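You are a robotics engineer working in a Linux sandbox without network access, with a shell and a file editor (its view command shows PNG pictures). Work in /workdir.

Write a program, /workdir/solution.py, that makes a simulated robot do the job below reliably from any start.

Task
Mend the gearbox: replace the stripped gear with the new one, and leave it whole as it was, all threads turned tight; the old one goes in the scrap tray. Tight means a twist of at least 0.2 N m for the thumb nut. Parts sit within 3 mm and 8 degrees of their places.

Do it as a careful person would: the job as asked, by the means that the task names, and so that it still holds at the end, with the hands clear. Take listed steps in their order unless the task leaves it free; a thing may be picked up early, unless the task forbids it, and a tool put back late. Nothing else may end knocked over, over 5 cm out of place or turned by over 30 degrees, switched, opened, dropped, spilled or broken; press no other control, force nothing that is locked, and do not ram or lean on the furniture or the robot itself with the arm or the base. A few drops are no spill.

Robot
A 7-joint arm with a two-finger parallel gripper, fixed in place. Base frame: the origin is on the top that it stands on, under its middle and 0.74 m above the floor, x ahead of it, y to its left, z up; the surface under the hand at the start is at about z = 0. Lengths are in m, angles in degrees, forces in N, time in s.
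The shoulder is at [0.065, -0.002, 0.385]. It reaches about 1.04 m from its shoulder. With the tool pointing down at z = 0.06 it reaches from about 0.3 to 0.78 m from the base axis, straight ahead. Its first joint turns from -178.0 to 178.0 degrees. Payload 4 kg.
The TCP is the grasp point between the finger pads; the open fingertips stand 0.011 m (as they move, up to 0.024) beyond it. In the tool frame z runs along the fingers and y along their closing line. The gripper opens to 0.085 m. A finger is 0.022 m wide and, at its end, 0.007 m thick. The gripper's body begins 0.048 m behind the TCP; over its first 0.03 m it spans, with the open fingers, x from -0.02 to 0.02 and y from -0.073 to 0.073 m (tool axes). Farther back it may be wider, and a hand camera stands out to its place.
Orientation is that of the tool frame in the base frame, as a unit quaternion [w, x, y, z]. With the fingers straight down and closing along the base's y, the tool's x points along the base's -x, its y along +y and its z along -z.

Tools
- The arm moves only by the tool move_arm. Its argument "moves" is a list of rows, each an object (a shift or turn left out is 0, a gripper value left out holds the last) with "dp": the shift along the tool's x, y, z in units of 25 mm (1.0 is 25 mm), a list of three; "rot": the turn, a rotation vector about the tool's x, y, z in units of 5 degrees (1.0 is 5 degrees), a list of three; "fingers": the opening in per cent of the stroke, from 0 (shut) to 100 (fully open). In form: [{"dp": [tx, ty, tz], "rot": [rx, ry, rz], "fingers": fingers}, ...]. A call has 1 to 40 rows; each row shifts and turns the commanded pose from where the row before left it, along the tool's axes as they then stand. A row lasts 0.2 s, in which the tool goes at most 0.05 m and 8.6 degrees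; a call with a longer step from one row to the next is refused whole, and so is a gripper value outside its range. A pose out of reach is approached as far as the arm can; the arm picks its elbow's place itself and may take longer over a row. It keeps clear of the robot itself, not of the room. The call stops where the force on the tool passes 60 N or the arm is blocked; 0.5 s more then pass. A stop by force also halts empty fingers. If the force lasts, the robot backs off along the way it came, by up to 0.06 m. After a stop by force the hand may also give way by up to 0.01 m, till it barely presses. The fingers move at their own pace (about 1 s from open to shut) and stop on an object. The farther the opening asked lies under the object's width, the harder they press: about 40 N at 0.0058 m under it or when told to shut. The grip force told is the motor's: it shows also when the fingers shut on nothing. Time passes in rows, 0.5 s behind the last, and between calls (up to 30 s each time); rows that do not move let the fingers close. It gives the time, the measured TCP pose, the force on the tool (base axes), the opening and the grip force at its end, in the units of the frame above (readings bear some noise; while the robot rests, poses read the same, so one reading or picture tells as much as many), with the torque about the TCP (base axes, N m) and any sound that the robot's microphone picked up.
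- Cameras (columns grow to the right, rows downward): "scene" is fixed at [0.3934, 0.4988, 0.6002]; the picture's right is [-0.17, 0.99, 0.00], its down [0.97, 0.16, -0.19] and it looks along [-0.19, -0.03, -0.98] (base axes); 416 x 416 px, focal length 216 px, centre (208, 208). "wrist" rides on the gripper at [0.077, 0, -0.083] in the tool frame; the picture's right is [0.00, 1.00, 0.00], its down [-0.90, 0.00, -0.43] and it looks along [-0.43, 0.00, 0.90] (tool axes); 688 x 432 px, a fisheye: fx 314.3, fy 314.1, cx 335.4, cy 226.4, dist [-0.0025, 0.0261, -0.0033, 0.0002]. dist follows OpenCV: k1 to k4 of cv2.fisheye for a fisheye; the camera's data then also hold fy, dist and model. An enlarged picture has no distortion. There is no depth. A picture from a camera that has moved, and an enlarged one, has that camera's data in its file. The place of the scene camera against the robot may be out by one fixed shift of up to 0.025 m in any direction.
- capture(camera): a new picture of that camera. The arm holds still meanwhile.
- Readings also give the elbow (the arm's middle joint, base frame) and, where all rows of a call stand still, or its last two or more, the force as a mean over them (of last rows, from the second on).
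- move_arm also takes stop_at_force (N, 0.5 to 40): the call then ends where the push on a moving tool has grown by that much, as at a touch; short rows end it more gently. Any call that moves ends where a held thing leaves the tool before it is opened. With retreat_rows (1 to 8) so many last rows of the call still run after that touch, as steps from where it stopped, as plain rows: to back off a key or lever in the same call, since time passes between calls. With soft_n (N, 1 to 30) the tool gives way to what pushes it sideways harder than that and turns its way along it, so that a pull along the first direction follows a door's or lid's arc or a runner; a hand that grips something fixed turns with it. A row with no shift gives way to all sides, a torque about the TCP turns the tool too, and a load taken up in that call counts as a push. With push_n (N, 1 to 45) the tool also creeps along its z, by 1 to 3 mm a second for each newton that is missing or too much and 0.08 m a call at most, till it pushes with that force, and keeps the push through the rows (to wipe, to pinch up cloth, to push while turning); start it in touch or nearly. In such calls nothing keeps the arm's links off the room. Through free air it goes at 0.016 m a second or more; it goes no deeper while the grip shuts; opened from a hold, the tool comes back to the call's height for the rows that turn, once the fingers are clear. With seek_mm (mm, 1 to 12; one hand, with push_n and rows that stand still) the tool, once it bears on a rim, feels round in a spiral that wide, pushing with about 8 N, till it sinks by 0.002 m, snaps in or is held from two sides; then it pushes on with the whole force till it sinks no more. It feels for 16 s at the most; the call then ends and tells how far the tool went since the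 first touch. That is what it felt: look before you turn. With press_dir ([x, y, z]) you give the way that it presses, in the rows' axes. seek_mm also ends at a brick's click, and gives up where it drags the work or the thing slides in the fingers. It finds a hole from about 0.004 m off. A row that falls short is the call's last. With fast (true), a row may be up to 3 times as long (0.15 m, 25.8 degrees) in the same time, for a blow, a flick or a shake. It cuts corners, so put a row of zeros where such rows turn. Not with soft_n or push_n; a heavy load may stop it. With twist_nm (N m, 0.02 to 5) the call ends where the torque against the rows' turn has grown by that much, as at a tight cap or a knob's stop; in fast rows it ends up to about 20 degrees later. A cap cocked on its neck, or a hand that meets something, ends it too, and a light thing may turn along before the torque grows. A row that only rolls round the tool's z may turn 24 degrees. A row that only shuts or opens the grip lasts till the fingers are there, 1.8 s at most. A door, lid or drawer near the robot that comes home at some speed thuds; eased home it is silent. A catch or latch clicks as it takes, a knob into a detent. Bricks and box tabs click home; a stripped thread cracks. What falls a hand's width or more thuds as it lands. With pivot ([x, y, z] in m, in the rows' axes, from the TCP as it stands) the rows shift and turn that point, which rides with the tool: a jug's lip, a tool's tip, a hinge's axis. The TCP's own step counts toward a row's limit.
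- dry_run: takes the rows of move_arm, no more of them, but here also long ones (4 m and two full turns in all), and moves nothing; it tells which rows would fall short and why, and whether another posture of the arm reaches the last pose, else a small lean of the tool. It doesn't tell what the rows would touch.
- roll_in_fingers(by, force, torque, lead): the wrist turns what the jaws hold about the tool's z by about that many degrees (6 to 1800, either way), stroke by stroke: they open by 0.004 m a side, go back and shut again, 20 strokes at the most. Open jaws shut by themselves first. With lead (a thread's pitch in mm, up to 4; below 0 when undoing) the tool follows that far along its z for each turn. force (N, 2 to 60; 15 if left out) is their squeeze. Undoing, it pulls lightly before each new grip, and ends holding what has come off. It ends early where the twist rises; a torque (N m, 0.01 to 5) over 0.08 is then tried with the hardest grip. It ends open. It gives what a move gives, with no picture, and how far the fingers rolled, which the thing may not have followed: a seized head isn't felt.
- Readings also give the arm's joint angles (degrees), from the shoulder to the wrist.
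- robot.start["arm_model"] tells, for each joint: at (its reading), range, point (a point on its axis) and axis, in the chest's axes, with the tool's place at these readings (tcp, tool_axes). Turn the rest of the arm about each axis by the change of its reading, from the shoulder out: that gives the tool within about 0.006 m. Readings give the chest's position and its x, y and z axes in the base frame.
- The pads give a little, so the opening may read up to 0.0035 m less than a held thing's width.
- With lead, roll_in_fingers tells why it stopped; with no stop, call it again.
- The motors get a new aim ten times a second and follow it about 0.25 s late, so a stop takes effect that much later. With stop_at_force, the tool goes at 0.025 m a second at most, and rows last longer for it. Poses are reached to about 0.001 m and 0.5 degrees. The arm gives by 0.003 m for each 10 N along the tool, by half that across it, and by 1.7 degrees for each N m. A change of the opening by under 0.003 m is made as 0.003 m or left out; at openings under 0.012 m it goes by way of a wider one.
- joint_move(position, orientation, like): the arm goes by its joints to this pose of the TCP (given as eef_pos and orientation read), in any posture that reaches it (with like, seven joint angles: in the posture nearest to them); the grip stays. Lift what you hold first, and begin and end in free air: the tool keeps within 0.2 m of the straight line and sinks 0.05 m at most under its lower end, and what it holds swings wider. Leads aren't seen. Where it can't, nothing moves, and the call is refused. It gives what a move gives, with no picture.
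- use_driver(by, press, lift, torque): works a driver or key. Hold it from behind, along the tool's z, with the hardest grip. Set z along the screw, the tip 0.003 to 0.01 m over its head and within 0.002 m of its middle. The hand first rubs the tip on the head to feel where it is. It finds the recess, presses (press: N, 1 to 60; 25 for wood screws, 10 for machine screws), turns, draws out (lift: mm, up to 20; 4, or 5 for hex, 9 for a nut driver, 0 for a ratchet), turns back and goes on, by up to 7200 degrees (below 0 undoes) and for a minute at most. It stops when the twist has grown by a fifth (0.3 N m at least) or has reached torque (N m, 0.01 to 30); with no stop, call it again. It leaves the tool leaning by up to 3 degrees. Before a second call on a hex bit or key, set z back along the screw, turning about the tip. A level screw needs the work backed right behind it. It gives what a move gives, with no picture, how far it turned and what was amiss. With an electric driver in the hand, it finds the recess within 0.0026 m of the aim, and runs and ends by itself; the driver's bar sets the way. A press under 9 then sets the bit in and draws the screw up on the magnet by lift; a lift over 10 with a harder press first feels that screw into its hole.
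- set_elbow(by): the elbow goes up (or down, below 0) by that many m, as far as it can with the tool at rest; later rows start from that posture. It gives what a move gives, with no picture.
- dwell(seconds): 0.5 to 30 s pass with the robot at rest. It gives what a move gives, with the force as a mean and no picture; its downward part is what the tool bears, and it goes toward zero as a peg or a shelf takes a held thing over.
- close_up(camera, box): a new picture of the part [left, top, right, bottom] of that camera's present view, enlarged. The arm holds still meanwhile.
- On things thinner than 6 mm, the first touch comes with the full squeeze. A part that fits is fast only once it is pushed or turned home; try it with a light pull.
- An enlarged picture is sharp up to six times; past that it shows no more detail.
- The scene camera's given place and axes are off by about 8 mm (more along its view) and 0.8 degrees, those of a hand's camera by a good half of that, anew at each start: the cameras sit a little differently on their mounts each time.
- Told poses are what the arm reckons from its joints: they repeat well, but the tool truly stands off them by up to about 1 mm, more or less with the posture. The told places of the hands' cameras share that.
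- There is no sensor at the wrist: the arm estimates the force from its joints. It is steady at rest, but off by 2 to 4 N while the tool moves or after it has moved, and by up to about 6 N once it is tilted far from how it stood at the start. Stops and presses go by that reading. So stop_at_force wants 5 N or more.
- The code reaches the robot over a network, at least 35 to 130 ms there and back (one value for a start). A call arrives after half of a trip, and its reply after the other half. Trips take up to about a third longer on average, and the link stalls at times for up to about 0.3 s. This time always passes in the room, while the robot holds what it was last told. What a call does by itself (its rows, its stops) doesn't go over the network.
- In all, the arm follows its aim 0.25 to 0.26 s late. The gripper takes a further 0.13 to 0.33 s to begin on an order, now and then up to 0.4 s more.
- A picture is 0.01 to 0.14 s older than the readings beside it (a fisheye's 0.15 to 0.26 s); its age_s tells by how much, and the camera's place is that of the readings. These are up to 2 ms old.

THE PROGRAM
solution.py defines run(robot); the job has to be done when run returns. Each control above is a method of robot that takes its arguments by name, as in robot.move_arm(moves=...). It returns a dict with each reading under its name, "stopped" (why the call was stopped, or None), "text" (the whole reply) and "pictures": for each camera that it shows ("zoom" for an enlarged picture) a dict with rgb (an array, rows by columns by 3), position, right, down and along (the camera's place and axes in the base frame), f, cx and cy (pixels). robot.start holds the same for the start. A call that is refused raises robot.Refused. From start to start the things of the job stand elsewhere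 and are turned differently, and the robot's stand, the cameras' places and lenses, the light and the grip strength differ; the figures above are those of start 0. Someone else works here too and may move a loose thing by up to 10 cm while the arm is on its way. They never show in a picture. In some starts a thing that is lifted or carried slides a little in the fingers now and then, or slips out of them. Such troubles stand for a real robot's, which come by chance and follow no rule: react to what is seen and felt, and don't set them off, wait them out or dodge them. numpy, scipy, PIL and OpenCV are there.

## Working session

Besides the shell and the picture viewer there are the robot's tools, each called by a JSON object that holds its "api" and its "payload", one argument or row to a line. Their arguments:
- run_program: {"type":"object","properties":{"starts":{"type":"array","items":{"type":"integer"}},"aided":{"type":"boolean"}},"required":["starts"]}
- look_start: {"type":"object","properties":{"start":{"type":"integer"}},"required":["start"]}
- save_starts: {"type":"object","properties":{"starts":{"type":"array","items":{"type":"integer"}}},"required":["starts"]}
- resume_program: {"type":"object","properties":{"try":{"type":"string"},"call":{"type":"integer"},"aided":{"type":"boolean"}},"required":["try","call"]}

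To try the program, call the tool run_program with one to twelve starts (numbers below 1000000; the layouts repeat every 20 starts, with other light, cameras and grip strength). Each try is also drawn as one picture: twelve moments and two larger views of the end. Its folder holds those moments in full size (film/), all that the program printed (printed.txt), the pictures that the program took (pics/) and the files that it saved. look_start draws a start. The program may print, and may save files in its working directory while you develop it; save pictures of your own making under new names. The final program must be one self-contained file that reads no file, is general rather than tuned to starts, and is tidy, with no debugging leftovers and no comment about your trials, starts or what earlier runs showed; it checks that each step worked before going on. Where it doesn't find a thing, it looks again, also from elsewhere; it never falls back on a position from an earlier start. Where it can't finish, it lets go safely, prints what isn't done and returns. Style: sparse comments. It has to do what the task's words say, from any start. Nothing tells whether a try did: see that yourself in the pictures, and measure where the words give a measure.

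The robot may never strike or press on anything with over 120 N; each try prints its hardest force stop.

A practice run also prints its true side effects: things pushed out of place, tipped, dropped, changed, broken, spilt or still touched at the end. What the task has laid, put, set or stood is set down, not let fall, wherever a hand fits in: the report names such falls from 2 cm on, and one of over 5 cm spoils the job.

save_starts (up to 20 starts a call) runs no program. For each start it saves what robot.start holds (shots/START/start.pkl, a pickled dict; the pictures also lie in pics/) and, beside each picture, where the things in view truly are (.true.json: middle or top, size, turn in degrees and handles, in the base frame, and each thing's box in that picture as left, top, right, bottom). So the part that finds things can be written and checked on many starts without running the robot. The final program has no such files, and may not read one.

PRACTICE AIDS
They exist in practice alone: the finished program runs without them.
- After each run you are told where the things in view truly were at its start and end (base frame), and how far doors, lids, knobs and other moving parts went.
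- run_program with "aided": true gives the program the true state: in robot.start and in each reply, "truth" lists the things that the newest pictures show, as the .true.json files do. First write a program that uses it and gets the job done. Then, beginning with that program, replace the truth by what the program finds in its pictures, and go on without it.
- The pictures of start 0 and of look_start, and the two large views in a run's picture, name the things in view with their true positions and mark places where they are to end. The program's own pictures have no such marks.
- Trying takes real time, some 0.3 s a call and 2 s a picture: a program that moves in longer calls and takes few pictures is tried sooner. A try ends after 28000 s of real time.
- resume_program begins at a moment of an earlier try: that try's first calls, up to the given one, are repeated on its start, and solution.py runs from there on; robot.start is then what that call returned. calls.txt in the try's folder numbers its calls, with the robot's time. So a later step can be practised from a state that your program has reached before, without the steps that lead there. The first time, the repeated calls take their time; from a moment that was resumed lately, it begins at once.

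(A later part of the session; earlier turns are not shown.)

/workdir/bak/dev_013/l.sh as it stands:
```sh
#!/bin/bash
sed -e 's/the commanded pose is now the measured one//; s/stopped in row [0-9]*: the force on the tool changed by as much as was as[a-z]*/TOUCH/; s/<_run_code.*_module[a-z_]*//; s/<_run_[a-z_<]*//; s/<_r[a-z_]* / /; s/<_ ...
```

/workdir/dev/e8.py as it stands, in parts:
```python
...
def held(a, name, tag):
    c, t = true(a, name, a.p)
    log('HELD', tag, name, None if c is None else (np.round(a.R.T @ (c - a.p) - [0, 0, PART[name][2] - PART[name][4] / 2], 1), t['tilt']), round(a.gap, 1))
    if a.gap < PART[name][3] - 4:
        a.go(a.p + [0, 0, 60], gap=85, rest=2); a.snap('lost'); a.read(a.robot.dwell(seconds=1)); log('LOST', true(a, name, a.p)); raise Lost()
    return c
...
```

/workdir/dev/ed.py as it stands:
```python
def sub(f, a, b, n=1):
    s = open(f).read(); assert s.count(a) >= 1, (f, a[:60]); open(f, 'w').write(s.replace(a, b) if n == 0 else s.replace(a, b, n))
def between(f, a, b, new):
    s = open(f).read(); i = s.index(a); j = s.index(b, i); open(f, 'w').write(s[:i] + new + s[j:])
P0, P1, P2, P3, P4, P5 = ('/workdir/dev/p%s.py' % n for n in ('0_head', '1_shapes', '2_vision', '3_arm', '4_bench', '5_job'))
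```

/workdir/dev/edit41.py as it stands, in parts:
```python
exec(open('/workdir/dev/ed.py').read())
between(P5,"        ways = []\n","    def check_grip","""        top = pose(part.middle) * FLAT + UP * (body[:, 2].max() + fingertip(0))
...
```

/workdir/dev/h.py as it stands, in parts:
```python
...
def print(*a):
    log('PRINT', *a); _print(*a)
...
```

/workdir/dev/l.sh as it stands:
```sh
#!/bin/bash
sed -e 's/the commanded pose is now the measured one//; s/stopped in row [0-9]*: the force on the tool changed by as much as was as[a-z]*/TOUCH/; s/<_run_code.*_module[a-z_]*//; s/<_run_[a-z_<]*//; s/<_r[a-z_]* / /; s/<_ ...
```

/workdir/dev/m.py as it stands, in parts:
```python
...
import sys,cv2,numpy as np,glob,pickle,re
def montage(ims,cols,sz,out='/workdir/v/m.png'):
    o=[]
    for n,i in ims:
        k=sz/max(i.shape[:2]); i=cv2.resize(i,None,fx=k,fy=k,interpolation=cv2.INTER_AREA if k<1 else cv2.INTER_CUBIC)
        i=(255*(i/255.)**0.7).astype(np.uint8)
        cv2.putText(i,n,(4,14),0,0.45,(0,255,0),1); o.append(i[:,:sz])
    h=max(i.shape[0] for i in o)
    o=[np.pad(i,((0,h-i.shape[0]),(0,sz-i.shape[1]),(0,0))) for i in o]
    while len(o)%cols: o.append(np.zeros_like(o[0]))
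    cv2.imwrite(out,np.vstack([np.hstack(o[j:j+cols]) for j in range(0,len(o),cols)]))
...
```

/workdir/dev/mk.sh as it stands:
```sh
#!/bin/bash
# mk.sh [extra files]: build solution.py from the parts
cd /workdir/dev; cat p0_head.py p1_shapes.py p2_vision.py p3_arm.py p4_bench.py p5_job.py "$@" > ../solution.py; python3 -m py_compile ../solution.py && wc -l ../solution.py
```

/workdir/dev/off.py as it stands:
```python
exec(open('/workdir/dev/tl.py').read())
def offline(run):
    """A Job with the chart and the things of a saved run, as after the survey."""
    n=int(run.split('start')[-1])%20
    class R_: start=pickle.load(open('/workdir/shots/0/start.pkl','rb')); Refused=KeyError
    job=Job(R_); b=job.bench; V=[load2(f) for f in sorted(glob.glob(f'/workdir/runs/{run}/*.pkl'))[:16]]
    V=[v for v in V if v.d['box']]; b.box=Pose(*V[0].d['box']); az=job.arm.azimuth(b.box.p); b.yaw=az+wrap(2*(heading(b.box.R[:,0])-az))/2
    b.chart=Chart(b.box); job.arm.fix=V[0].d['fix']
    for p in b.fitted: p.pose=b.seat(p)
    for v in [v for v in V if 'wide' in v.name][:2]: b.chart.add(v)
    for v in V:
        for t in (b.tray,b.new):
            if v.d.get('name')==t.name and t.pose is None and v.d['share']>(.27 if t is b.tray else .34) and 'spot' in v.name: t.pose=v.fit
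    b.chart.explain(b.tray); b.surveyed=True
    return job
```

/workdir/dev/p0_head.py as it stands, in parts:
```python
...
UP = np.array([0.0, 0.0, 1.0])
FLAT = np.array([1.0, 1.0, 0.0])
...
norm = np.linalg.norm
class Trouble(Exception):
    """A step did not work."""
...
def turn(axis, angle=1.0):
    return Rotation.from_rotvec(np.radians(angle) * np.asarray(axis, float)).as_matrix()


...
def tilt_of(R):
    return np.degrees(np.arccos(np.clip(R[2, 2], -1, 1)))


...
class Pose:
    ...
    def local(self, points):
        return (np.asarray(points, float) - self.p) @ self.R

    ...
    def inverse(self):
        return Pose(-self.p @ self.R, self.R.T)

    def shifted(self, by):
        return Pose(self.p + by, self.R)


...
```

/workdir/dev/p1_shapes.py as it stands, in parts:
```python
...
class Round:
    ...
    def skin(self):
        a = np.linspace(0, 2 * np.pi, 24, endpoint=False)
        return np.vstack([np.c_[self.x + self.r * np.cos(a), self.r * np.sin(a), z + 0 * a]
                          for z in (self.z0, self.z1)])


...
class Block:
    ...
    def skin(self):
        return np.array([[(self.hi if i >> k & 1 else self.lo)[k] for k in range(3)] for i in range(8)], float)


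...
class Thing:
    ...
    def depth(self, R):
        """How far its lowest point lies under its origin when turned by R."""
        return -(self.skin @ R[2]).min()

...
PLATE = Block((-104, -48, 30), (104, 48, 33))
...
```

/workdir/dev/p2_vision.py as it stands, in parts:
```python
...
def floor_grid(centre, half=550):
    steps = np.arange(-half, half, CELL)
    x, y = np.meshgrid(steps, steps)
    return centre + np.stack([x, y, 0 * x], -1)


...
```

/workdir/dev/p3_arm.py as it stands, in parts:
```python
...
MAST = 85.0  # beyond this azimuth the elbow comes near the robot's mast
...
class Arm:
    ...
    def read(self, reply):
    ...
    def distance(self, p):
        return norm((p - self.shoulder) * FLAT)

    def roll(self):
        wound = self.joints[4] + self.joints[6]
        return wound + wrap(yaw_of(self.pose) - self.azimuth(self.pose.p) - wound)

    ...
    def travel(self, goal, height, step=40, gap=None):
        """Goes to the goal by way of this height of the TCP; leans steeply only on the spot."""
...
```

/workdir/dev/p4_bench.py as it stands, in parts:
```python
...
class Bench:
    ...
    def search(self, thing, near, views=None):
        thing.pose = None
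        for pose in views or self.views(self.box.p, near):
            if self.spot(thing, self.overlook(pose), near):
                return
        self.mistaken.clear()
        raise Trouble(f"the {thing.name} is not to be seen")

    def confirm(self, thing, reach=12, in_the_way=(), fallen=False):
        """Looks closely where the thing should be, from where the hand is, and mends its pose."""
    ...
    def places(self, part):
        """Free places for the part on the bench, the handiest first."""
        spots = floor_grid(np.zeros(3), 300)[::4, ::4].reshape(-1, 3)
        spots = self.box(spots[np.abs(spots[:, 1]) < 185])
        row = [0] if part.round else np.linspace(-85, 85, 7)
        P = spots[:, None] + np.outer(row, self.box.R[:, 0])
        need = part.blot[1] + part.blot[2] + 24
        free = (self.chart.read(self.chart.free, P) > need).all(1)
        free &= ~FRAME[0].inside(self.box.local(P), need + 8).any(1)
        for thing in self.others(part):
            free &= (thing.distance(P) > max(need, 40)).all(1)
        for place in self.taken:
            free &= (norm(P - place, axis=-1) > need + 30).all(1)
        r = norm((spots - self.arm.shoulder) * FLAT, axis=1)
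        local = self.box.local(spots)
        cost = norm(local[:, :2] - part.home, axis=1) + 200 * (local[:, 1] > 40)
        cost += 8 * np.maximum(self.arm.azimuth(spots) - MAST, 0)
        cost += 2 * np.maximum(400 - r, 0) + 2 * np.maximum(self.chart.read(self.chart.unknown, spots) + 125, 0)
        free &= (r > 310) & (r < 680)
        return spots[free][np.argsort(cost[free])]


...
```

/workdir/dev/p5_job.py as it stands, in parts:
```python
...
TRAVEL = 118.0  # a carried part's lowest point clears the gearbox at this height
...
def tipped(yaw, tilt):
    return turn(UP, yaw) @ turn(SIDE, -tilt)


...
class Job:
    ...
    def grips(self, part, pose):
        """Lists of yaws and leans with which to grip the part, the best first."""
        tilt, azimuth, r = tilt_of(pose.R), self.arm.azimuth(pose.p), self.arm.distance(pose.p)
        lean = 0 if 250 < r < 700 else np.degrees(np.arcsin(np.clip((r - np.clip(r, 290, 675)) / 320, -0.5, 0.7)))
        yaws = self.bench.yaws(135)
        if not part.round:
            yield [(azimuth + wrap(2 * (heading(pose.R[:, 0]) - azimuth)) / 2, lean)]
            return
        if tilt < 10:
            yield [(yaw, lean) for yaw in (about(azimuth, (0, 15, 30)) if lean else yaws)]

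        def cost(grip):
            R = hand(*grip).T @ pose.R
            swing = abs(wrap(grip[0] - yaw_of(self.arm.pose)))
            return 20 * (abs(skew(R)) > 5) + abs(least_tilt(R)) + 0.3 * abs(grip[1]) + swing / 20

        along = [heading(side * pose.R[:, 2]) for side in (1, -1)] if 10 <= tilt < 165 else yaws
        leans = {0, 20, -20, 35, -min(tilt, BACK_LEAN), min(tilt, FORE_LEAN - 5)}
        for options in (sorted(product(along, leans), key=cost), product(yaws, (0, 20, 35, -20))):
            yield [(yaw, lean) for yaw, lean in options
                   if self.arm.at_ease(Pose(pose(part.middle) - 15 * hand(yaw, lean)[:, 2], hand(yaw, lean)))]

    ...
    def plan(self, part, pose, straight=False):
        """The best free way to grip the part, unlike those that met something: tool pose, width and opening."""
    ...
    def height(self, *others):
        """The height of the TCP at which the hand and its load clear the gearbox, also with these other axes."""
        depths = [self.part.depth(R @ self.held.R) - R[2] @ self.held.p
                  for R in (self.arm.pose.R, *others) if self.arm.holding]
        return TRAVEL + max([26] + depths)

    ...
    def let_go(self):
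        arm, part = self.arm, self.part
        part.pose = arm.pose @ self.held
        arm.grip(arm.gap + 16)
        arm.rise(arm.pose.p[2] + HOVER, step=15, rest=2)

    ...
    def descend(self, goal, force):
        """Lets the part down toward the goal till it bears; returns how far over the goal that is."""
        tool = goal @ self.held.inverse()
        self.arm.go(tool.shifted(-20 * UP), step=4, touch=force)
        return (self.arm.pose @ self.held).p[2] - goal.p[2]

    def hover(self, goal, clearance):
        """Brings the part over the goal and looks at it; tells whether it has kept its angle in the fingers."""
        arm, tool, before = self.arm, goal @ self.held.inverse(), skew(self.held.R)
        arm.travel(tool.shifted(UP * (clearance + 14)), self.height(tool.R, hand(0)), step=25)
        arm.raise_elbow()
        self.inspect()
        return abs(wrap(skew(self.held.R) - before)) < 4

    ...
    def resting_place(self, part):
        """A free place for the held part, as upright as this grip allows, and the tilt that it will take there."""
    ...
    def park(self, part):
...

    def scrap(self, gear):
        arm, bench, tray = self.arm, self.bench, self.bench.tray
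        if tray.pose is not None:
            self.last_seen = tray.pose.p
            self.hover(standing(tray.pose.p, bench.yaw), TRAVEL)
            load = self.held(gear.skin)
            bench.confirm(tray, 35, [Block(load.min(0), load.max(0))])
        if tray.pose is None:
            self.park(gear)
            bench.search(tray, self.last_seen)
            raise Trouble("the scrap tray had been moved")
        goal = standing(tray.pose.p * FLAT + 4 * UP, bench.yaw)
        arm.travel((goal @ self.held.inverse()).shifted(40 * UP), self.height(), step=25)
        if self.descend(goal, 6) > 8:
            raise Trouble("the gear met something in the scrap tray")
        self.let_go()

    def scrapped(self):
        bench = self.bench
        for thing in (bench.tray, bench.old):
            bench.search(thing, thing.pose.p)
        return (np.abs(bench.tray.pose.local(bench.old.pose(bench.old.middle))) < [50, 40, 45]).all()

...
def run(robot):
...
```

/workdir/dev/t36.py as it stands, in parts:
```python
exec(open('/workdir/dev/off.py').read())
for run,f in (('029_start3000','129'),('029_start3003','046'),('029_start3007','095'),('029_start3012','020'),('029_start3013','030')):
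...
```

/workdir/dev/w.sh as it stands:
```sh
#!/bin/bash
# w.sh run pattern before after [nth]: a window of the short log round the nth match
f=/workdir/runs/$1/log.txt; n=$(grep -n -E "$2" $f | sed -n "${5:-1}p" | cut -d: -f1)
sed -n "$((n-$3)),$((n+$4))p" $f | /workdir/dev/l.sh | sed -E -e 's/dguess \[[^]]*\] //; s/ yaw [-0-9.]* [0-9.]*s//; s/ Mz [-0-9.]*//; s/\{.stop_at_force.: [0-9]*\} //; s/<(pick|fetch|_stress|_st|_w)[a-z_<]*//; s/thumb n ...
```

```bash
cd /workdir && python3 - <<'EOF'
exec(open('/workdir/dev/ed.py').read())
sub(P3,"""    def roll(self):
""","""    def lean_for(self, p):
        \"\"\"The lean that the hand needs at a point too near or too far for it to stand straight.\"\"\"
        r = self.distance(p)
        return 0 if 250 < r < 700 else np.degrees(np.arcsin(np.clip((r - np.clip(r, 290, 675)) / 320, -0.5, 0.7)))

    def roll(self):
""")
sub(P5,"""        tilt, azimuth, r = tilt_of(pose.R), self.arm.azimuth(pose.p), self.arm.distance(pose.p)
        lean = 0 if 250 < r < 700 else np.degrees(np.arcsin(np.clip((r - np.clip(r, 290, 675)) / 320, -0.5, 0.7)))
""","""        tilt, azimuth, lean = tilt_of(pose.R), self.arm.azimuth(pose.p), self.arm.lean_for(pose.p)
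""")
between(P5,"    def scrap(self, gear):","    def scrapped","""    def in_tray(self, gear):
        middle = self.bench.tray.pose.p * FLAT
        azimuth = self.arm.azimuth(middle)
        R = tipped(azimuth, self.arm.lean_for(middle)) @ turn(UP, self.bench.yaw - azimuth)
        return Pose(middle + UP * (4 + gear.depth(R)), R)

    def scrap(self, gear):
        arm, bench, tray = self.arm, self.bench, self.bench.tray
        if tray.pose is not None:
            self.last_seen = tray.pose.p
            self.hover(self.in_tray(gear), TRAVEL - 4)
            load = self.held(gear.skin)
            bench.confirm(tray, 35, [Block(load.min(0), load.max(0))])
        if tray.pose is None:
            self.park(gear)
            bench.search(tray, self.last_seen)
            raise Trouble("the scrap tray had been moved")
        goal = self.in_tray(gear)
        arm.travel((goal @ self.held.inverse()).shifted(40 * UP), self.height(), step=25)
        if self.descend(goal, 6) > 8:
            raise Trouble("the gear met something in the scrap tray")
        self.let_go()

""")
EOF
dev/mk.sh h.py; f=runs/032_start518/log.txt; grep -E "close_on|PRINT" $f | dev/l.sh | sed -E 's/ Mz [-0-9.]*//' | cut -c1-110 | sed -n 1,18p; grep -n -E "" runs/031_start518/calls.txt | sed -n '170,200p;278,300p' | cut -d: -f2 | tr '\n' ';'
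```

```text
1630 ../solution.py
66 154 grip<close_on<unscrew<pick<fetch<_w p [536.5 -76.8 124.4] F [-2.7, 3.4, -2.1] gap 26.9 q [-39 57 -51 97
117 276 grip<close_on<unscrew<pick<fetch<_w p [365.1 -76.6 126.3] F [0.2, 0.9, -2.8] gap 26.9 q [-50 46 -52 12
131 301 grip<close_on<pick<fetch<_w p [451.6 -76.6 112.2] F [-1.5, 2.2, -0.9] gap 28.0 q [-11 39 0 115 0 24 10
143 322 grip<close_on<pick<fetch<_w p [410.3 -76.1 99.9] F [-0.9, 0.9, -0.6] gap 17.9 q [-12 39 0 123 1 16 10]
156 344 grip<close_on<pick<fetch<_w p [410.9 -76.5 85.] F [0.1, 0.5, -1.5] gap 22.1 q [-13 41 0 123 1 15 11] 
169 369 grip<close_on<pick<fetch<_w p [450.7 -76.2 94.3] F [-0.2, -0.2, 0.4] gap 16.0 q [-11 42 0 116 1 21 9] 
182 393 grip<close_on<pick<fetch<_w p [492.1 -76.6 92.7] F [0.3, 2.4, -1.7] gap 16.0 q [-11 45 -1 108 1 27 9] 
197 420 grip<close_on<pick<fetch<_w p [345.7 -183.3 59.4] F [-0.4, -0.1, -1.3] gap 16.0 q [-33 45 0 127 4 7 28
213 448 grip<close_on<pick<fetch<_w p [661.4 83. 52.3] F [-0.3, 0.4, -0.8] gap 16.0 q [7 63 0 69 0 47 -7] 
229 477 grip<close_on<pick<fetch<_w p [672. 3.4 33.2] F [-2.1, -0.8, -0.2] gap 22.1 q [0 65 0 67 0 46 0] 
245 503 grip<close_on<pick<fetch<_w p [601. 32.7 29.1] F [-0.4, 0.2, -0.9] gap 17.9 q [3 59 0 85 0 34 -2] 
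260 529 grip<close_on<pick<fetch<_w p [501.2 83.6 28.] F [0.0, 0.2, -0.3] gap 28.0 q [11 53 1 106 -2 19 -9] 
274 553 grip<close_on<pick<fetch<_w p [611.6 -37.1 28.8] F [0.4, 0.6, -1.2] gap 26.9 q [-3 60 0 82 0 36 4] 
310 678 grip<close_on<pick<fetch<_w p [462.1 22.6 27.7] F [-0.5, -0.5, -1.4] gap 26.9 q [2 52 0 114 3 13 -6] 
PRINT The gearbox is mended.
170 370.1 s move_arm;171 371.7 s move_arm;172 375.3 s move_arm;173 378.1 s move_arm;174 379.6 s move_arm;175 379.7 s close_up;176 381.4 s move_arm;177 385.0 s move_arm;178 386.2 s move_arm;179 387.7 s move_arm;180 388.7 s move_arm;181 390.5 s move_arm;182 391.7 s move_arm;183 394.1 s move_arm;184 395.8 s move_arm;185 399.9 s move_arm;186 402.8 s move_arm;187 402.9 s close_up;188 403.3 s close_up;189 405.4 s move_arm;190 408.5 s move_arm;191 410.1 s move_arm;192 411.7 s move_arm;193 412.5 s move_arm;194 415.1 s move_arm;195 416.2 s move_arm;196 416.3 s close_up;197 417.6 s move_arm;198 420.0 s move_arm;199 421.8 s move_arm;200 427.2 s move_arm;278 564.6 s move_arm;279 564.7 s close_up;280 566.3 s move_arm;281 568.5 s move_arm;282 569.8 s move_arm;283 571.6 s move_arm;284 571.7 s close_up;285 573.8 s move_arm;286 575.1 s move_arm;287 575.2 s close_up;288 576.5 s move_arm;289 578.9 s move_arm;290 580.5 s move_arm;291 585.7 s move_arm;292 587.5 s move_arm;293 587.6 s close_up;294 588.8 s move_arm;295 590.2 s move_arm;296 591.4 s move_arm;297 592.2 s move_arm;298 595.0 s move_arm;299 600.6 s move_arm;300 605.6 s move_arm;
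```

```bash
cd /workdir && ls runs/031_start518/pics/*.png | sed 's/.*\///; s/.png//' | tr '\n' ' '; python3 - <<'EOF'
import glob,cv2,numpy as np
F=sorted(glob.glob('/workdir/runs/031_start518/pics/*.png'))
w=[i for i,f in enumerate(F) if 'wrist' in f and 100<int(f.split('/')[-1][:3])<400]
i=w[0]; S=F[i-3:i+5]; ims=[]
for f in S:
    im=cv2.imread(f); k=320/im.shape[1]; im=cv2.resize(im,None,fx=k,fy=k); c=np.zeros((320,320,3),np.uint8); c[:im.shape[0]]=im[:320]; cv2.putText(c,f.split('/')[-1][:-4],(4,14),0,.5,(0,255,0)); ims.append(c)
cv2.imwrite('/workdir/v/m.png',np.vstack([np.hstack(ims[:4]),np.hstack(ims[4:])]))
EOF
```

```text
000_scene 000_wrist 002_wrist 003_zoom 008_wrist 009_zoom 011_zoom 014_zoom 017_zoom 019_zoom 024_wrist 025_zoom 029_wrist 030_zoom 093_zoom 155_zoom 170_zoom 183_zoom 197_zoom 211_zoom 224_zoom 225_zoom 234_zoom 242_zoom 247_zoom 251_zoom 259_zoom 266_zoom 271_zoom 278_zoom 283_zoom 288_zoom 296_wrist 297_zoom 300_zoom 308_zoom 313_zoom 316_zoom 322_zoom 328_zoom 331_zoom 337_zoom 367_zoom 370_zoom 377_zoom 411_zoom 415_wrist 416_zoom 419_wrist 420_zoom 
```

View /workdir/v/m.png

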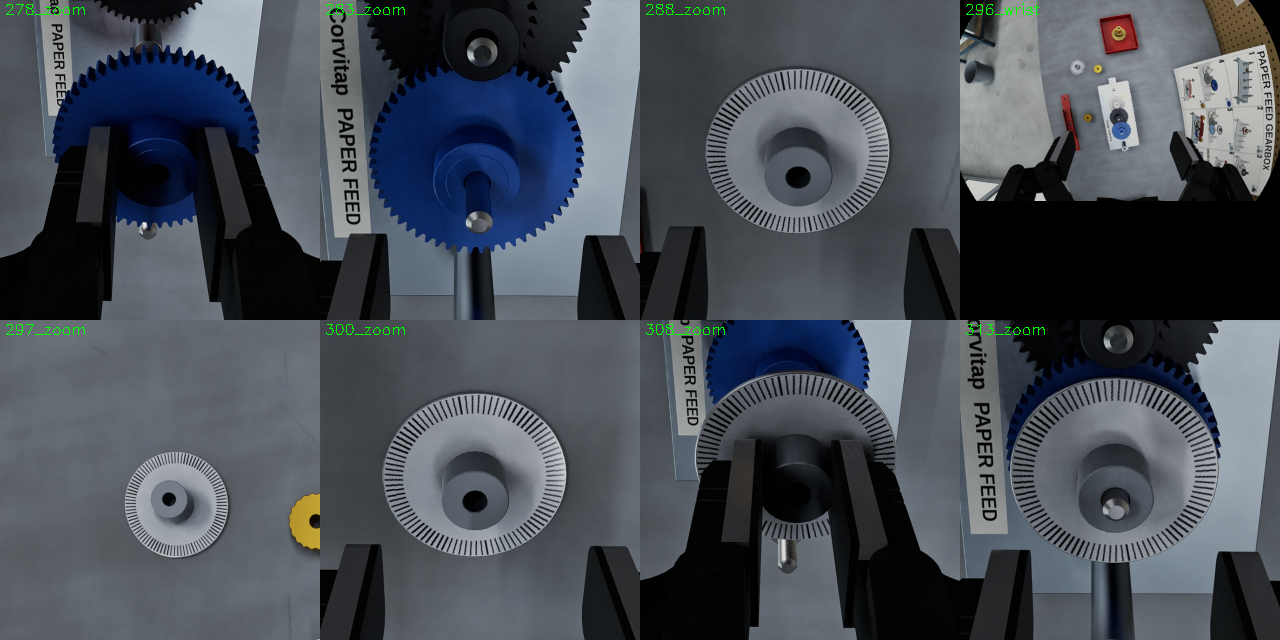

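```bash
cd /workdir && for n in 288 300; do python3 -c "
import json;d=json.load(open('runs/031_start518/pics/${n}_zoom.json'));print($n,d['position'],d['along'])"; done; sed -n 226,240p runs/031_start518/calls.txt | tr '\n' ';'
```

```text
288 [0.6388, 0.0319, 0.1568] [-0.4295, 0.0011, -0.9031]
300 [0.7142, 0.0282, 0.1568] [-0.4278, 0.0053, -0.9039]
226 477.5 s close_up;227 478.4 s move_arm;228 480.2 s move_arm;229 481.6 s move_arm;230 481.7 s close_up;231 483.0 s move_arm;232 485.4 s move_arm;233 486.9 s move_arm;234 492.3 s move_arm;235 495.1 s move_arm;236 496.3 s move_arm;237 496.4 s close_up;238 497.8 s move_arm;239 501.1 s move_arm;240 502.4 s move_arm;
```

{"api": "run_program", "payload": {
  "starts": [512,532,552,572],
  "aided": true
}}

```text
start 512: the program ran to its end; ended at 870 s after 375 calls; force stops 0; side effects: none; picture: runs/033_start512/film.png
truly, at the start (base frame, m): new gear middle [0.049, -0.804, 0.025], turned -124.0 degrees; black gear middle [0.026, -0.5, 0.064], turned -90.0 degrees; blue gear middle [0.026, -0.54, 0.061], turned -87.0 degrees; encoder disc middle [0.026, -0.54, 0.077], turned -90.0 degrees; bearing bridge middle [0.026, -0.5, 0.093], turned -90.0 degrees; thumb nut middle [0.026, -0.414, 0.097], turned -90.0 degrees; thumb nut middle [0.026, -0.586, 0.097], turned -90.0 degrees; stripped gear middle [0.026, -0.46, 0.059], turned -90.0 degrees; scrap top [0.076, -0.23, 0.004], turned -90.0 degrees; leaflet middle [0.278, -0.394, 0.133], turned -81.0 degrees; scrap tray middle [0.076, -0.23, 0.014], turned -90.0 degrees
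truly, at the end (base frame, m): new gear middle [0.026, -0.46, 0.059], turned -44.0 degrees; black gear middle [0.026, -0.5, 0.064], turned -91.0 degrees; blue gear middle [0.026, -0.54, 0.061], turned -82.0 degrees; encoder disc middle [0.026, -0.54, 0.077], turned -90.0 degrees; bearing bridge middle [0.026, -0.5, 0.092], turned -90.0 degrees; thumb nut middle [0.026, -0.414, 0.097], turned -100.0 degrees; thumb nut middle [0.026, -0.586, 0.097], turned -99.0 degrees; stripped gear middle [0.076, -0.234, 0.029], turned -85.0 degrees; scrap top [0.076, -0.23, 0.004], turned -90.0 degrees; leaflet middle [0.278, -0.394, 0.133], turned -81.0 degrees
The gearbox is mended.

start 532: the program ran to its end; ended at 867 s after 389 calls; force stops 0; side effects: none; picture: runs/033_start532/film.png
truly, at the start (base frame, m): new gear middle [0.049, -0.804, 0.025], turned -124.0 degrees; black gear middle [0.026, -0.5, 0.064], turned -90.0 degrees; blue gear middle [0.026, -0.54, 0.061], turned -87.0 degrees; encoder disc middle [0.026, -0.54, 0.077], turned -90.0 degrees; bearing bridge middle [0.026, -0.5, 0.093], turned -90.0 degrees; thumb nut middle [0.026, -0.414, 0.097], turned -90.0 degrees; thumb nut middle [0.026, -0.586, 0.097], turned -90.0 degrees; stripped gear middle [0.026, -0.46, 0.059], turned -90.0 degrees; scrap top [0.076, -0.23, 0.004], turned -90.0 degrees; leaflet middle [0.278, -0.394, 0.133], turned -81.0 degrees; scrap tray middle [0.076, -0.23, 0.014], turned -90.0 degrees
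truly, at the end (base frame, m): new gear middle [0.026, -0.46, 0.059], turned -48.0 degrees; black gear middle [0.026, -0.5, 0.064], turned -90.0 degrees; blue gear middle [0.026, -0.54, 0.061], turned -87.0 degrees; encoder disc middle [0.026, -0.54, 0.077], turned -90.0 degrees; bearing bridge middle [0.027, -0.5, 0.092], turned -90.0 degrees; thumb nut middle [0.026, -0.414, 0.097], turned -98.0 degrees; thumb nut middle [0.026, -0.586, 0.097], turned -99.0 degrees; stripped gear middle [0.076, -0.239, 0.029], turned -90.0 degrees; scrap top [0.076, -0.23, 0.004], turned -90.0 degrees; leaflet middle [0.278, -0.394, 0.133], turned -81.0 degrees
The gearbox is mended.

start 552: the program ran to its end; ended at 723 s after 380 calls; force stops 0; side effects: none; picture: runs/033_start552/film.png
truly, at the start (base frame, m): new gear middle [0.049, -0.804, 0.025], turned -124.0 degrees; black gear middle [0.026, -0.5, 0.064], turned -90.0 degrees; blue gear middle [0.026, -0.54, 0.061], turned -87.0 degrees; encoder disc middle [0.026, -0.54, 0.077], turned -90.0 degrees; bearing bridge middle [0.026, -0.5, 0.093], turned -90.0 degrees; thumb nut middle [0.026, -0.414, 0.097], turned -90.0 degrees; thumb nut middle [0.026, -0.586, 0.097], turned -90.0 degrees; stripped gear middle [0.026, -0.46, 0.059], turned -90.0 degrees; scrap top [0.076, -0.23, 0.004], turned -90.0 degrees; leaflet middle [0.278, -0.394, 0.133], turned -81.0 degrees; scrap tray middle [0.076, -0.23, 0.014], turned -90.0 degrees
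truly, at the end (base frame, m): new gear middle [0.026, -0.46, 0.059], turned -48.0 degrees; black gear middle [0.026, -0.5, 0.064], turned -86.0 degrees; blue gear middle [0.014, -0.501, 0.009], turned -89.0 degrees; encoder disc middle [-0.085, -0.58, 0.007], turned -90.0 degrees; bearing bridge middle [-0.154, -0.499, 0.008], turned -90.0 degrees; thumb nut middle [-0.074, -0.381, 0.009], turned -72.0 degrees; thumb nut middle [-0.015, -0.66, 0.009], turned 149.0 degrees; stripped gear middle [0.076, -0.238, 0.029], turned -89.0 degrees; scrap top [0.076, -0.23, 0.004], turned -90.0 degrees
thumb nut: it slipped out of the fingers
blue gear: the fingers missed the blue gear
blue gear: the blue gear is not to be seen
blue gear: the blue gear is not to be seen
blue gear: the blue gear is not to be seen
blue gear: the blue gear is not to be seen
Stopped: the blue gear can't be managed.
Not done: fitting the blue gear; fitting the encoder disc; fitting the bridge; fitting the thumb nut; fitting the thumb nut; checking the scrap tray.

start 572: the program ran to its end; ended at 902 s after 374 calls; force stops 0; side effects: none; picture: runs/033_start572/film.png
truly, at the start (base frame, m): new gear middle [0.049, -0.804, 0.025], turned -124.0 degrees; black gear middle [0.026, -0.5, 0.064], turned -90.0 degrees; blue gear middle [0.026, -0.54, 0.061], turned -87.0 degrees; encoder disc middle [0.026, -0.54, 0.077], turned -90.0 degrees; bearing bridge middle [0.026, -0.5, 0.093], turned -90.0 degrees; thumb nut middle [0.026, -0.414, 0.097], turned -90.0 degrees; thumb nut middle [0.026, -0.586, 0.097], turned -90.0 degrees; stripped gear middle [0.026, -0.46, 0.059], turned -90.0 degrees; scrap top [0.076, -0.23, 0.004], turned -90.0 degrees; leaflet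 middle [0.278, -0.394, 0.133], turned -81.0 degrees; scrap tray middle [0.076, -0.23, 0.014], turned -90.0 degrees
truly, at the end (base frame, m): new gear middle [0.026, -0.46, 0.059], turned -50.0 degrees; black gear middle [0.026, -0.5, 0.064], turned -84.0 degrees; blue gear middle [0.026, -0.54, 0.061], turned -86.0 degrees; encoder disc middle [0.026, -0.54, 0.077], turned -90.0 degrees; bearing bridge middle [0.026, -0.5, 0.092], turned -90.0 degrees; thumb nut middle [0.026, -0.414, 0.097], turned -98.0 degrees; thumb nut middle [0.026, -0.586, 0.097], turned -99.0 degrees; stripped gear middle [0.075, -0.236, 0.029], turned -89.0 degrees; scrap top [0.076, -0.23, 0.004], turned -90.0 degrees; leaflet middle [0.278, -0.394, 0.133], turned -81.0 degrees
The gearbox is mended.
```

```bash
cd /workdir && dev/w.sh 033_start552 "fingers missed the blue" 8 1 1; cat > dev/t40.py <<'EOF'
import sys,glob,pickle,numpy as np
from multiprocessing import Pool
def one(run):
    out=[]; last={}; box=None
    for f in sorted(glob.glob(run+'/*.pkl')):
        try: d=pickle.load(open(f,'rb'))
        except Exception: continue
        if not isinstance(d,dict): continue
        box=d.get('box') or box; T=d.get('truth') or []
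        for name in {t['name'] for t in T}:
            C=[(np.array(t['centre'])*1000,t.get('tilt'),t.get('yaw')) for t in T if t['name']==name and 'centre' in t]
            for c,tilt,yaw in C:
                L=last.setdefault(name,[])
                if L and c[2]<32:
                    k=int(np.argmin([np.linalg.norm(c-l[0]) for l in L])); l=L[k]; dd=c-l[0]
                    if 12<np.linalg.norm(dd)<125 and abs(dd[2])<1 and (tilt or 0)<2 and l[1] is not None and abs((yaw or 0)-l[1])<60 and name!='thumb nut' or name=='thumb nut' and 12<np.linalg.norm(dd)<102 and abs(dd[2])<1 and abs((yaw or 0)-(l[1] or 0))<3:
                        loc=(lambda p:((p-box[0])@box[1]).round()[:2].astype(int).tolist()) if box else (lambda p:None)
                        out.append((run.split('/')[-1],f.split('/')[-1][:12],name,round(np.linalg.norm(dd)),'dir',round(np.degrees(np.arctan2(dd[1],dd[0]))),'dyaw',(yaw or 0)-(l[1] or 0),loc(l[0]),loc(c)))
                if name=='thumb nut':
                    L.append((c,yaw)); del L[:-6]
                else: L[:]=[(c,yaw)]
    return out
runs=[r for r in sorted(glob.glob('/workdir/runs/0*_start*')) if not 1000<=int(r.split('start')[-1]) and not (r.split('/')[-1][:3] in ('021','023','024') and int(r.split('start')[-1])>=100)]
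with Pool(8) as p: R=p.map(one,runs)
print(len(runs),sum(len(glob.glob(r+'/*inspect*'))>10 for r in runs))
for o in sum(R,[]): print(*o)
EOF
python3 dev/t40.py
```

```text
travel p [-84 -499 143] F [0 1 -0] gap 45 q [-99 45 10 90 -10 44 24] 
travel p [-83 -499 78] F [0 1 1] gap 45 q [-100 52 9 91 -12 36 25] 
 SEE 39 confirm blue share 0.70 off0 [-83 -498 -0] tilt 0 ERR [0 1 -0] tilt 0
travel p [-83 -499 78] F [0 1 -0] gap 45 q [-100 52 9 91 -12 36 25] 
pick p [-83 -499 33] F [0 1 0] gap 45 q [-101 57 8 91 -12 31 26] 
grip<close_on p [-83 -499 33] F [-0 0 0] gap 0 q [-101 57 8 91 -12 32 26] 
grip<check_grip<close_on p [-83 -499 33] F [-0 0 0] gap 34 q [-101 57 8 91 -12 32 26] 
pick p [-83 -498 78] F [0 1 -1] gap 34 q [-100 52 9 91 -12 36 25] 
PRINT blue: the fingers missed the blue gear
124 39
009_start13 23_thumb_tab thumb nut 97 dir -6 dyaw 2.0 None None
009_start13 25_lost.pkl scrap tray 25 dir 127 dyaw 0.0 None None
009_start13 25_lost.pkl stripped gear 25 dir 127 dyaw 0.0 None None
009_start6 20_encoder_h encoder disc 31 dir -68 dyaw -7.0 None None
009_start7 18_blue_hand blue gear 16 dir -11 dyaw 4.0 None None
009_start9 14_new_table new gear 36 dir 46 dyaw -1.0 None None
013_start0 033_confirm_ thumb nut 77 dir 79 dyaw 0.0 [-151, -41] [-215, -84]
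013_start6 017_confirm_ new gear 80 dir -159 dyaw -2.0 [1, 89] [76, 118]
013_start8 025_confirm_ new gear 90 dir -111 dyaw 0.0 [294, -19] [378, -52]
015_start19 038_confirm_ thumb nut 71 dir -168 dyaw 1.0 [-100, -146] [-85, -215]
015_start24 018_confirm_ thumb nut 96 dir 86 dyaw 0.0 [-96, -122] [-192, -115]
015_start35 017_confirm_ thumb nut 71 dir -44 dyaw 2.0 [91, -175] [91, -103]
016_start10 033_wide.pkl encoder disc 66 dir 68 dyaw 11.0 [49, -110] [25, -171]
016_start24 048_wide.pkl encoder disc 19 dir 3 dyaw 0.0 [40, -180] [39, -161]
016_start34 039_wide.pkl bearing bridge 28 dir 21 dyaw 3.0 [40, -129] [30, -103]
020_start43 033_wide.pkl bearing bridge 85 dir -1 dyaw -7.0 [-3, -176] [0, -91]
020_start43 038_wide.pkl bearing bridge 22 dir 0 dyaw 0.0 [0, -91] [0, -69]
020_start44 023_wide.pkl bearing bridge 35 dir -172 dyaw 1.0 [12, -75] [16, -110]
020_start44 144_wide.pkl black gear 44 dir 28 dyaw 9.0 [4, -197] [-17, -158]
020_start45 104_wide.pkl stripped gear 43 dir 93 dyaw 34.0 [-151, -162] [-194, -164]
020_start52 173_wide.pkl black gear 60 dir -148 dyaw 0.0 [-59, -109] [-27, -160]
020_start53 110_confirm_ stripped gear 52 dir 16 dyaw 3.0 [-221, -178] [-266, -152]
022_start40 016_wide.pkl thumb nut 18 dir 131 dyaw 2.0 [51, -109] [50, -127]
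022_start40 016_wide.pkl bearing bridge 31 dir 132 dyaw 1.0 [4, -69] [3, -100]
022_start40 019_wide.pkl bearing bridge 21 dir -31 dyaw 0.0 [3, -100] [-2, -80]
022_start45 033_wide.pkl blue gear 46 dir -19 dyaw -1.0 [-4, -124] [11, -81]
022_start47 028_wide.pkl encoder disc 81 dir 60 dyaw 3.0 [151, -170] [81, -129]
023_start42 014_wide.pkl thumb nut 34 dir 133 dyaw 0.0 [10, -101] [8, -135]
023_start42 014_wide.pkl bearing bridge 35 dir 130 dyaw 0.0 [1, -71] [-2, -106]
024_start42 014_wide.pkl bearing bridge 37 dir 123 dyaw 1.0 [3, -70] [-4, -106]
024_start42 017_wide.pkl bearing bridge 29 dir -52 dyaw 2.0 [-4, -106] [-1, -77]
024_start42 020_wide.pkl bearing bridge 36 dir 126 dyaw 1.0 [-1, -77] [-7, -113]
024_start42 023_wide.pkl bearing bridge 39 dir -46 dyaw 5.0 [-7, -113] [-6, -74]
024_start42 026_wide.pkl bearing bridge 35 dir 131 dyaw 1.0 [-6, -74] [-8, -109]
024_start42 032_wide.pkl bearing bridge 28 dir -52 dyaw -8.0 [-8, -109] [-4, -81]
024_start42 035_wide.pkl bearing bridge 37 dir 125 dyaw 1.0 [-4, -81] [-11, -117]
033_start552 025_inspect_ thumb nut 33 dir -3 dyaw 0.0 [159, -74] [161, -41]
033_start552 040_wide.pkl blue gear 98 dir -1 dyaw -3.0 [2, -110] [2, -12]
```

```bash
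cd /workdir && cat > dev/t41.py <<'EOF'
exec(open('/workdir/dev/off.py').read())
from multiprocessing import Pool
import matplotlib; matplotlib.use('Agg')
EOF
python3 -c "import matplotlib" 2>&1; cat > dev/t41.py <<'EOF'
exec(open('/workdir/dev/off.py').read())
from multiprocessing import Pool
def one(n):
    run=f'028_start{200+n}' if n<12 else f'024_start{100+n}'
    job=offline(run); b=job.bench; a=job.arm
    S=0.62; im=np.full((330,440,3),255,np.uint8)
    px=lambda p:tuple(np.round([220+S*p[0],150-S*p[1]]).astype(int).tolist())
    g=floor_grid(np.zeros(3),400)[::2,::2].reshape(-1,3); fr=b.chart.read(b.chart.free,b.box(g))>0; r=norm((b.box(g)-a.shoulder)*FLAT,axis=1)
    for p,f,rr in zip(g,fr,r): cv2.circle(im,px(p),2,((235,235,235) if 310<rr<680 else (200,215,235)) if f else (120,120,120),-1)
    cv2.rectangle(im,px([-104,48]),px([104,-48]),(0,0,0),2); txt=[]
    for part in b.fitted[:-1]:
        part.pose=None; job.part=part; job.held=Pose(np.array([0,0,part.grip]),np.diag([1.,-1,-1])); a.gap=part.width
        try: goal,_=job.resting_place(part)
        except Trouble as t: txt.append('NONE'); continue
        part.pose=goal; l=b.box.local(goal.p); gap=norm(np.maximum(np.abs(l[:2])-[90,60],0))
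        txt.append(f'{part.name[:4]}({l[0]:.0f},{l[1]:.0f}) r{a.distance(goal.p):.0f} az{a.azimuth(goal.p):.0f}'+(f' g{gap:.0f}' if part.round and part is not b.black else ''))
    col={'red':(0,0,220),'yellow':(0,190,230),'blue':(220,80,0),'light':(160,160,160),'dark':(0,0,0)}
    for t in b.things:
        if t.pose is not None and t is not b.old:
            cv2.fillConvexPoly(im,cv2.convexHull(np.array([px(p) for p in b.box.local(t.pose(t.skin))])),col[t.colour] if t is not b.new else (0,160,0))
    ok=[]
    for part in [b.new]+b.fitted[:-1][::-1]:
        try: tool,w,gp=job.plan(part,part.pose); ok.append(round(gp-w))
        except Exception as e: ok.append('X')
        part.pose=None
    cv2.putText(im,str(n),(5,20),0,.7,(0,0,255),2)
    return im,f'{n} '+' '.join(txt)+f' {ok}'
with Pool(8) as p: R=p.map(one,range(20))
for _,t in R: print(t)
cv2.imwrite('/workdir/v/m.png',cv2.resize(np.vstack([np.hstack([r[0] for r in R[i:i+5]]) for i in range(0,20,5)]),None,fx=.7,fy=.7,interpolation=cv2.INTER_AREA))
EOF
python3 - <<'EOF'
exec(open('/workdir/dev/ed.py').read())
sub(P4,"""        cost += 8 * np.maximum(self.arm.azimuth(spots) - MAST, 0)
""","""        if part.round and part.skin[:, 2].max() < PLATE.lo[2]:  # low enough to get lost under the plate
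            cost += 5 * np.maximum(105 - norm(np.maximum(np.abs(local[:, :2]) - [90, 58], 0), axis=1), 0)
        cost += 8 * np.maximum(self.arm.azimuth(spots) - MAST, 0)
""")
EOF
python3 dev/t41.py
```

```text
Traceback (most recent call last):
  File "<string>", line 1, in <module>
    import matplotlib
ModuleNotFoundError: No module named 'matplotlib'multiprocessing.pool.RemoteTraceback: 
"""
Traceback (most recent call last):
  File "/workdir/dev/t41.py", line 5, in one
    job=offline(run); b=job.bench; a=job.arm
  File "<string>", line 7, in offline
IndexError: list index out of range
"""

The above exception was the direct cause of the following exception:

Traceback (most recent call last):
  File "/workdir/dev/t41.py", line 28, in <module>
    with Pool(8) as p: R=p.map(one,range(20))
                         ~~~~~^^^^^^^^^^^^^^^
IndexError: list index out of range
```

View /workdir/v/m.png

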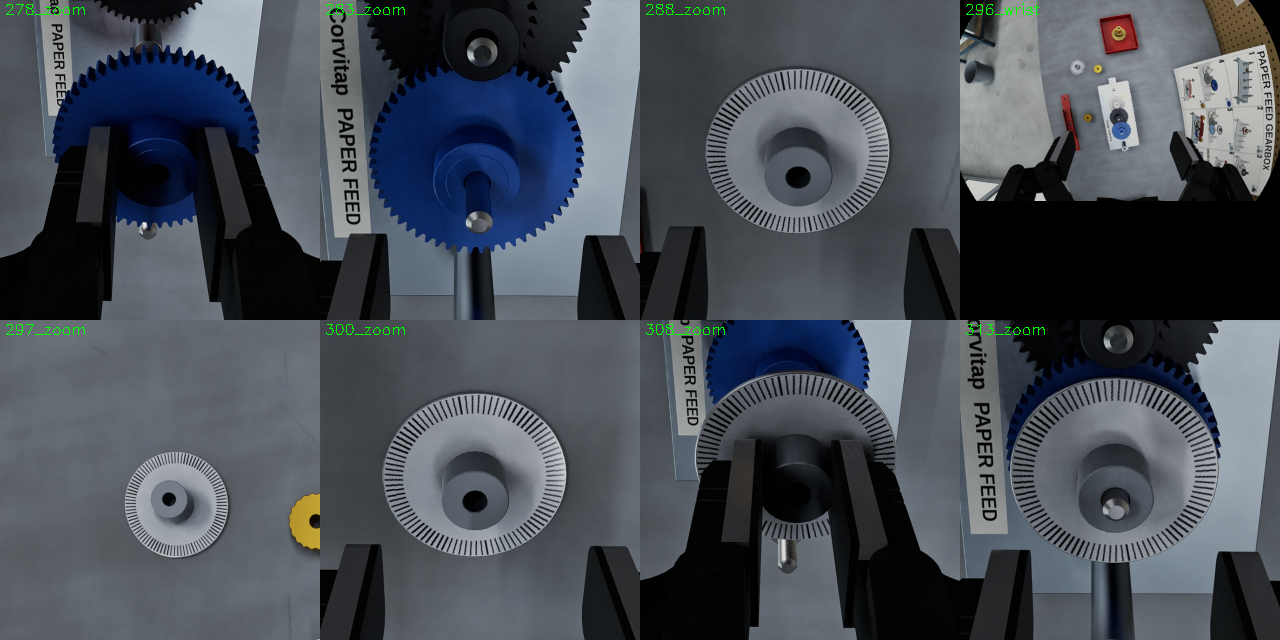

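```bash
cd /workdir && python3 - <<'EOF'
s=open('dev/t41.py').read()
s=s.replace("""    run=f'028_start{200+n}' if n<12 else f'024_start{100+n}'
    job=offline(run); b=job.bench; a=job.arm
""","""    for run in sorted((r.split('/')[-1] for r in glob.glob('/workdir/runs/0*_start*') if int(r.split('start')[-1])%20==n),reverse=True):
        try: job=offline(run); assert job.bench.new.pose is not None; break
        except Exception: pass
    b=job.bench; a=job.arm
""")
open('dev/t41.py','w').write(s)
EOF
python3 dev/t41.py
```

```text
0 thum(-200,-50) r619 az56 g110 thum(80,-160) r399 az80 g100 brid(10,-110) r436 az69 enco(20,-180) r460 az77 g120 blue(-180,-120) r617 az62 g108 blac(-110,-170) r570 az69 [24, 24, 24, 24, 24, 24, 24]
1 thum(-200,-50) r589 az-2 g110 thum(-0,-160) r397 az12 g100 brid(-40,-110) r430 az5 enco(-190,-110) r579 az3 g112 blue(-60,-180) r460 az13 g120 blac(-260,-80) r648 az0 [24, 24, 24, 24, 24, 24, 24]
2 thum(-200,-50) r610 az46 g110 thum(30,-170) r403 az65 g110 brid(-10,-120) r428 az57 enco(100,-180) r342 az70 g120 blue(-130,-180) r559 az60 g126 blac(-160,-110) r574 az53 [24, 24, 24, 24, 24, 24, 24]
3 thum(-110,-160) r399 az-103 g102 thum(170,-130) r672 az-95 g106 brid(30,-180) r540 az-102 enco(180,-70) r679 az-90 g91 blue(-0,-110) r501 az-95 g50 blac(80,-110) r580 az-94 [24, 24, 24, 24, 24, 24, 24]
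4 thum(-110,-160) r402 az-104 g102 thum(170,-130) r674 az-95 g106 brid(30,-170) r541 az-101 enco(170,-70) r670 az-90 g81 blue(-170,-130) r337 az-101 g106 blac(-180,-50) r321 az-87 [24, 24, 24, 24, 24, 24, 24]
5 thum(-110,-160) r400 az-104 g102 thum(170,-130) r672 az-95 g106 brid(30,-180) r541 az-102 enco(80,-110) r581 az-94 g50 blue(0,-110) r501 az-95 g50 blac(-150,-110) r352 az-97 [24, 24, 24, 24, 24, 24, 24]
6 thum(-200,-50) r591 az-3 g110 thum(0,-160) r400 az12 g100 brid(-40,-110) r432 az4 enco(-190,-110) r582 az3 g112 blue(-60,-180) r463 az13 g120 blac(-260,-80) r651 az0 [24, 24, 24, 24, 24, 24, 24]
7 thum(-110,-160) r400 az-104 g102 thum(170,-130) r672 az-95 g106 brid(30,-180) r541 az-102 enco(60,-110) r561 az-94 g50 blue(-20,-110) r481 az-95 g50 blac(-150,-110) r352 az-97 [24, 24, 24, 24, 24, 24, 24]
8 thum(-30,-160) r479 az-101 g100 thum(170,-130) r672 az-96 g106 brid(10,-110) r511 az-95 enco(80,-180) r590 az-101 g120 blue(-90,-180) r425 az-106 g120 blac(-140,-120) r363 az-99 [24, 24, 24, 24, 24, 24, 24]
9 thum(-110,-160) r401 az-103 g102 thum(170,-120) r672 az-95 g100 brid(10,-120) r513 az-96 enco(120,-180) r630 az-100 g124 blue(-170,-130) r336 az-101 g106 blac(-180,-50) r321 az-87 [24, 24, 24, 24, 24, 24, 24]
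10 thum(-200,-50) r592 az-3 g110 thum(0,-160) r401 az12 g100 brid(-40,-110) r433 az4 enco(-190,-110) r583 az3 g112 blue(-60,-180) r464 az13 g120 blac(-260,-80) r652 az0 [24, 24, 24, 24, 24, 24, 24]
11 thum(-200,-50) r590 az-3 g110 thum(-0,-160) r399 az12 g100 brid(-40,-110) r431 az5 enco(-190,-110) r581 az3 g112 blue(-60,-180) r462 az13 g120 blac(-260,-80) r650 az0 [24, 24, 24, 24, 24, 24, 24]
12 thum(-140,-150) r403 az-117 g103 thum(150,-150) r674 az-106 g108 brid(0,-180) r542 az-113 enco(170,-80) r679 az-100 g82 blue(-0,-110) r519 az-106 g50 blac(-80,-110) r443 az-109 [24, 24, 24, 24, 24, 24, 24]
13 thum(-200,-40) r608 az46 g110 thum(30,-170) r400 az65 g110 brid(-190,-180) r614 az59 enco(90,-170) r344 az68 g110 blue(-180,-110) r592 az53 g103 blac(40,-110) r375 az57 [24, 24, 24, 24, 24, 24, 24]
14 thum(0,-170) r511 az-102 g110 thum(170,-130) r673 az-95 g106 brid(-0,-110) r502 az-95 enco(110,-170) r619 az-100 g112 blue(-60,-180) r455 az-104 g120 blac(-150,-120) r354 az-99 [24, 24, 24, 24, 24, 24, 24]
15 thum(-200,-40) r616 az55 g110 thum(80,-160) r399 az80 g100 brid(10,-110) r435 az69 enco(20,-180) r460 az78 g120 blue(-180,-120) r616 az63 g108 blac(-110,-170) r569 az70 [24, 24, 24, 24, 24, 24, 24]
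16 thum(-110,-160) r400 az-103 g102 thum(180,-100) r680 az-93 g98 brid(30,-160) r537 az-100 enco(180,-40) r680 az-88 g90 blue(-170,-130) r335 az-101 g106 blac(-180,-50) r320 az-87 [24, 24, 24, 24, 24, 24, 24]
17 thum(-20,-160) r488 az-101 g100 thum(170,-130) r672 az-96 g106 brid(20,-110) r521 az-95 enco(80,-180) r590 az-101 g120 blue(-80,-180) r434 az-105 g120 blac(-130,-120) r373 az-98 [24, 24, 24, 24, 24, 24, 24]
18 thum(-200,-50) r592 az-3 g110 thum(-0,-160) r400 az12 g100 brid(-40,-110) r433 az4 enco(-190,-110) r582 az3 g112 blue(-60,-180) r463 az13 g120 blac(-260,-80) r651 az0 [24, 24, 24, 24, 24, 24, 24]
19 thum(-110,-160) r402 az-104 g102 thum(170,-130) r673 az-95 g106 brid(30,-170) r540 az-101 enco(180,-70) r680 az-90 g91 blue(-170,-130) r337 az-101 g106 blac(-180,-50) r320 az-87 [24, 24, 24, 24, 24, 24, 24]
```

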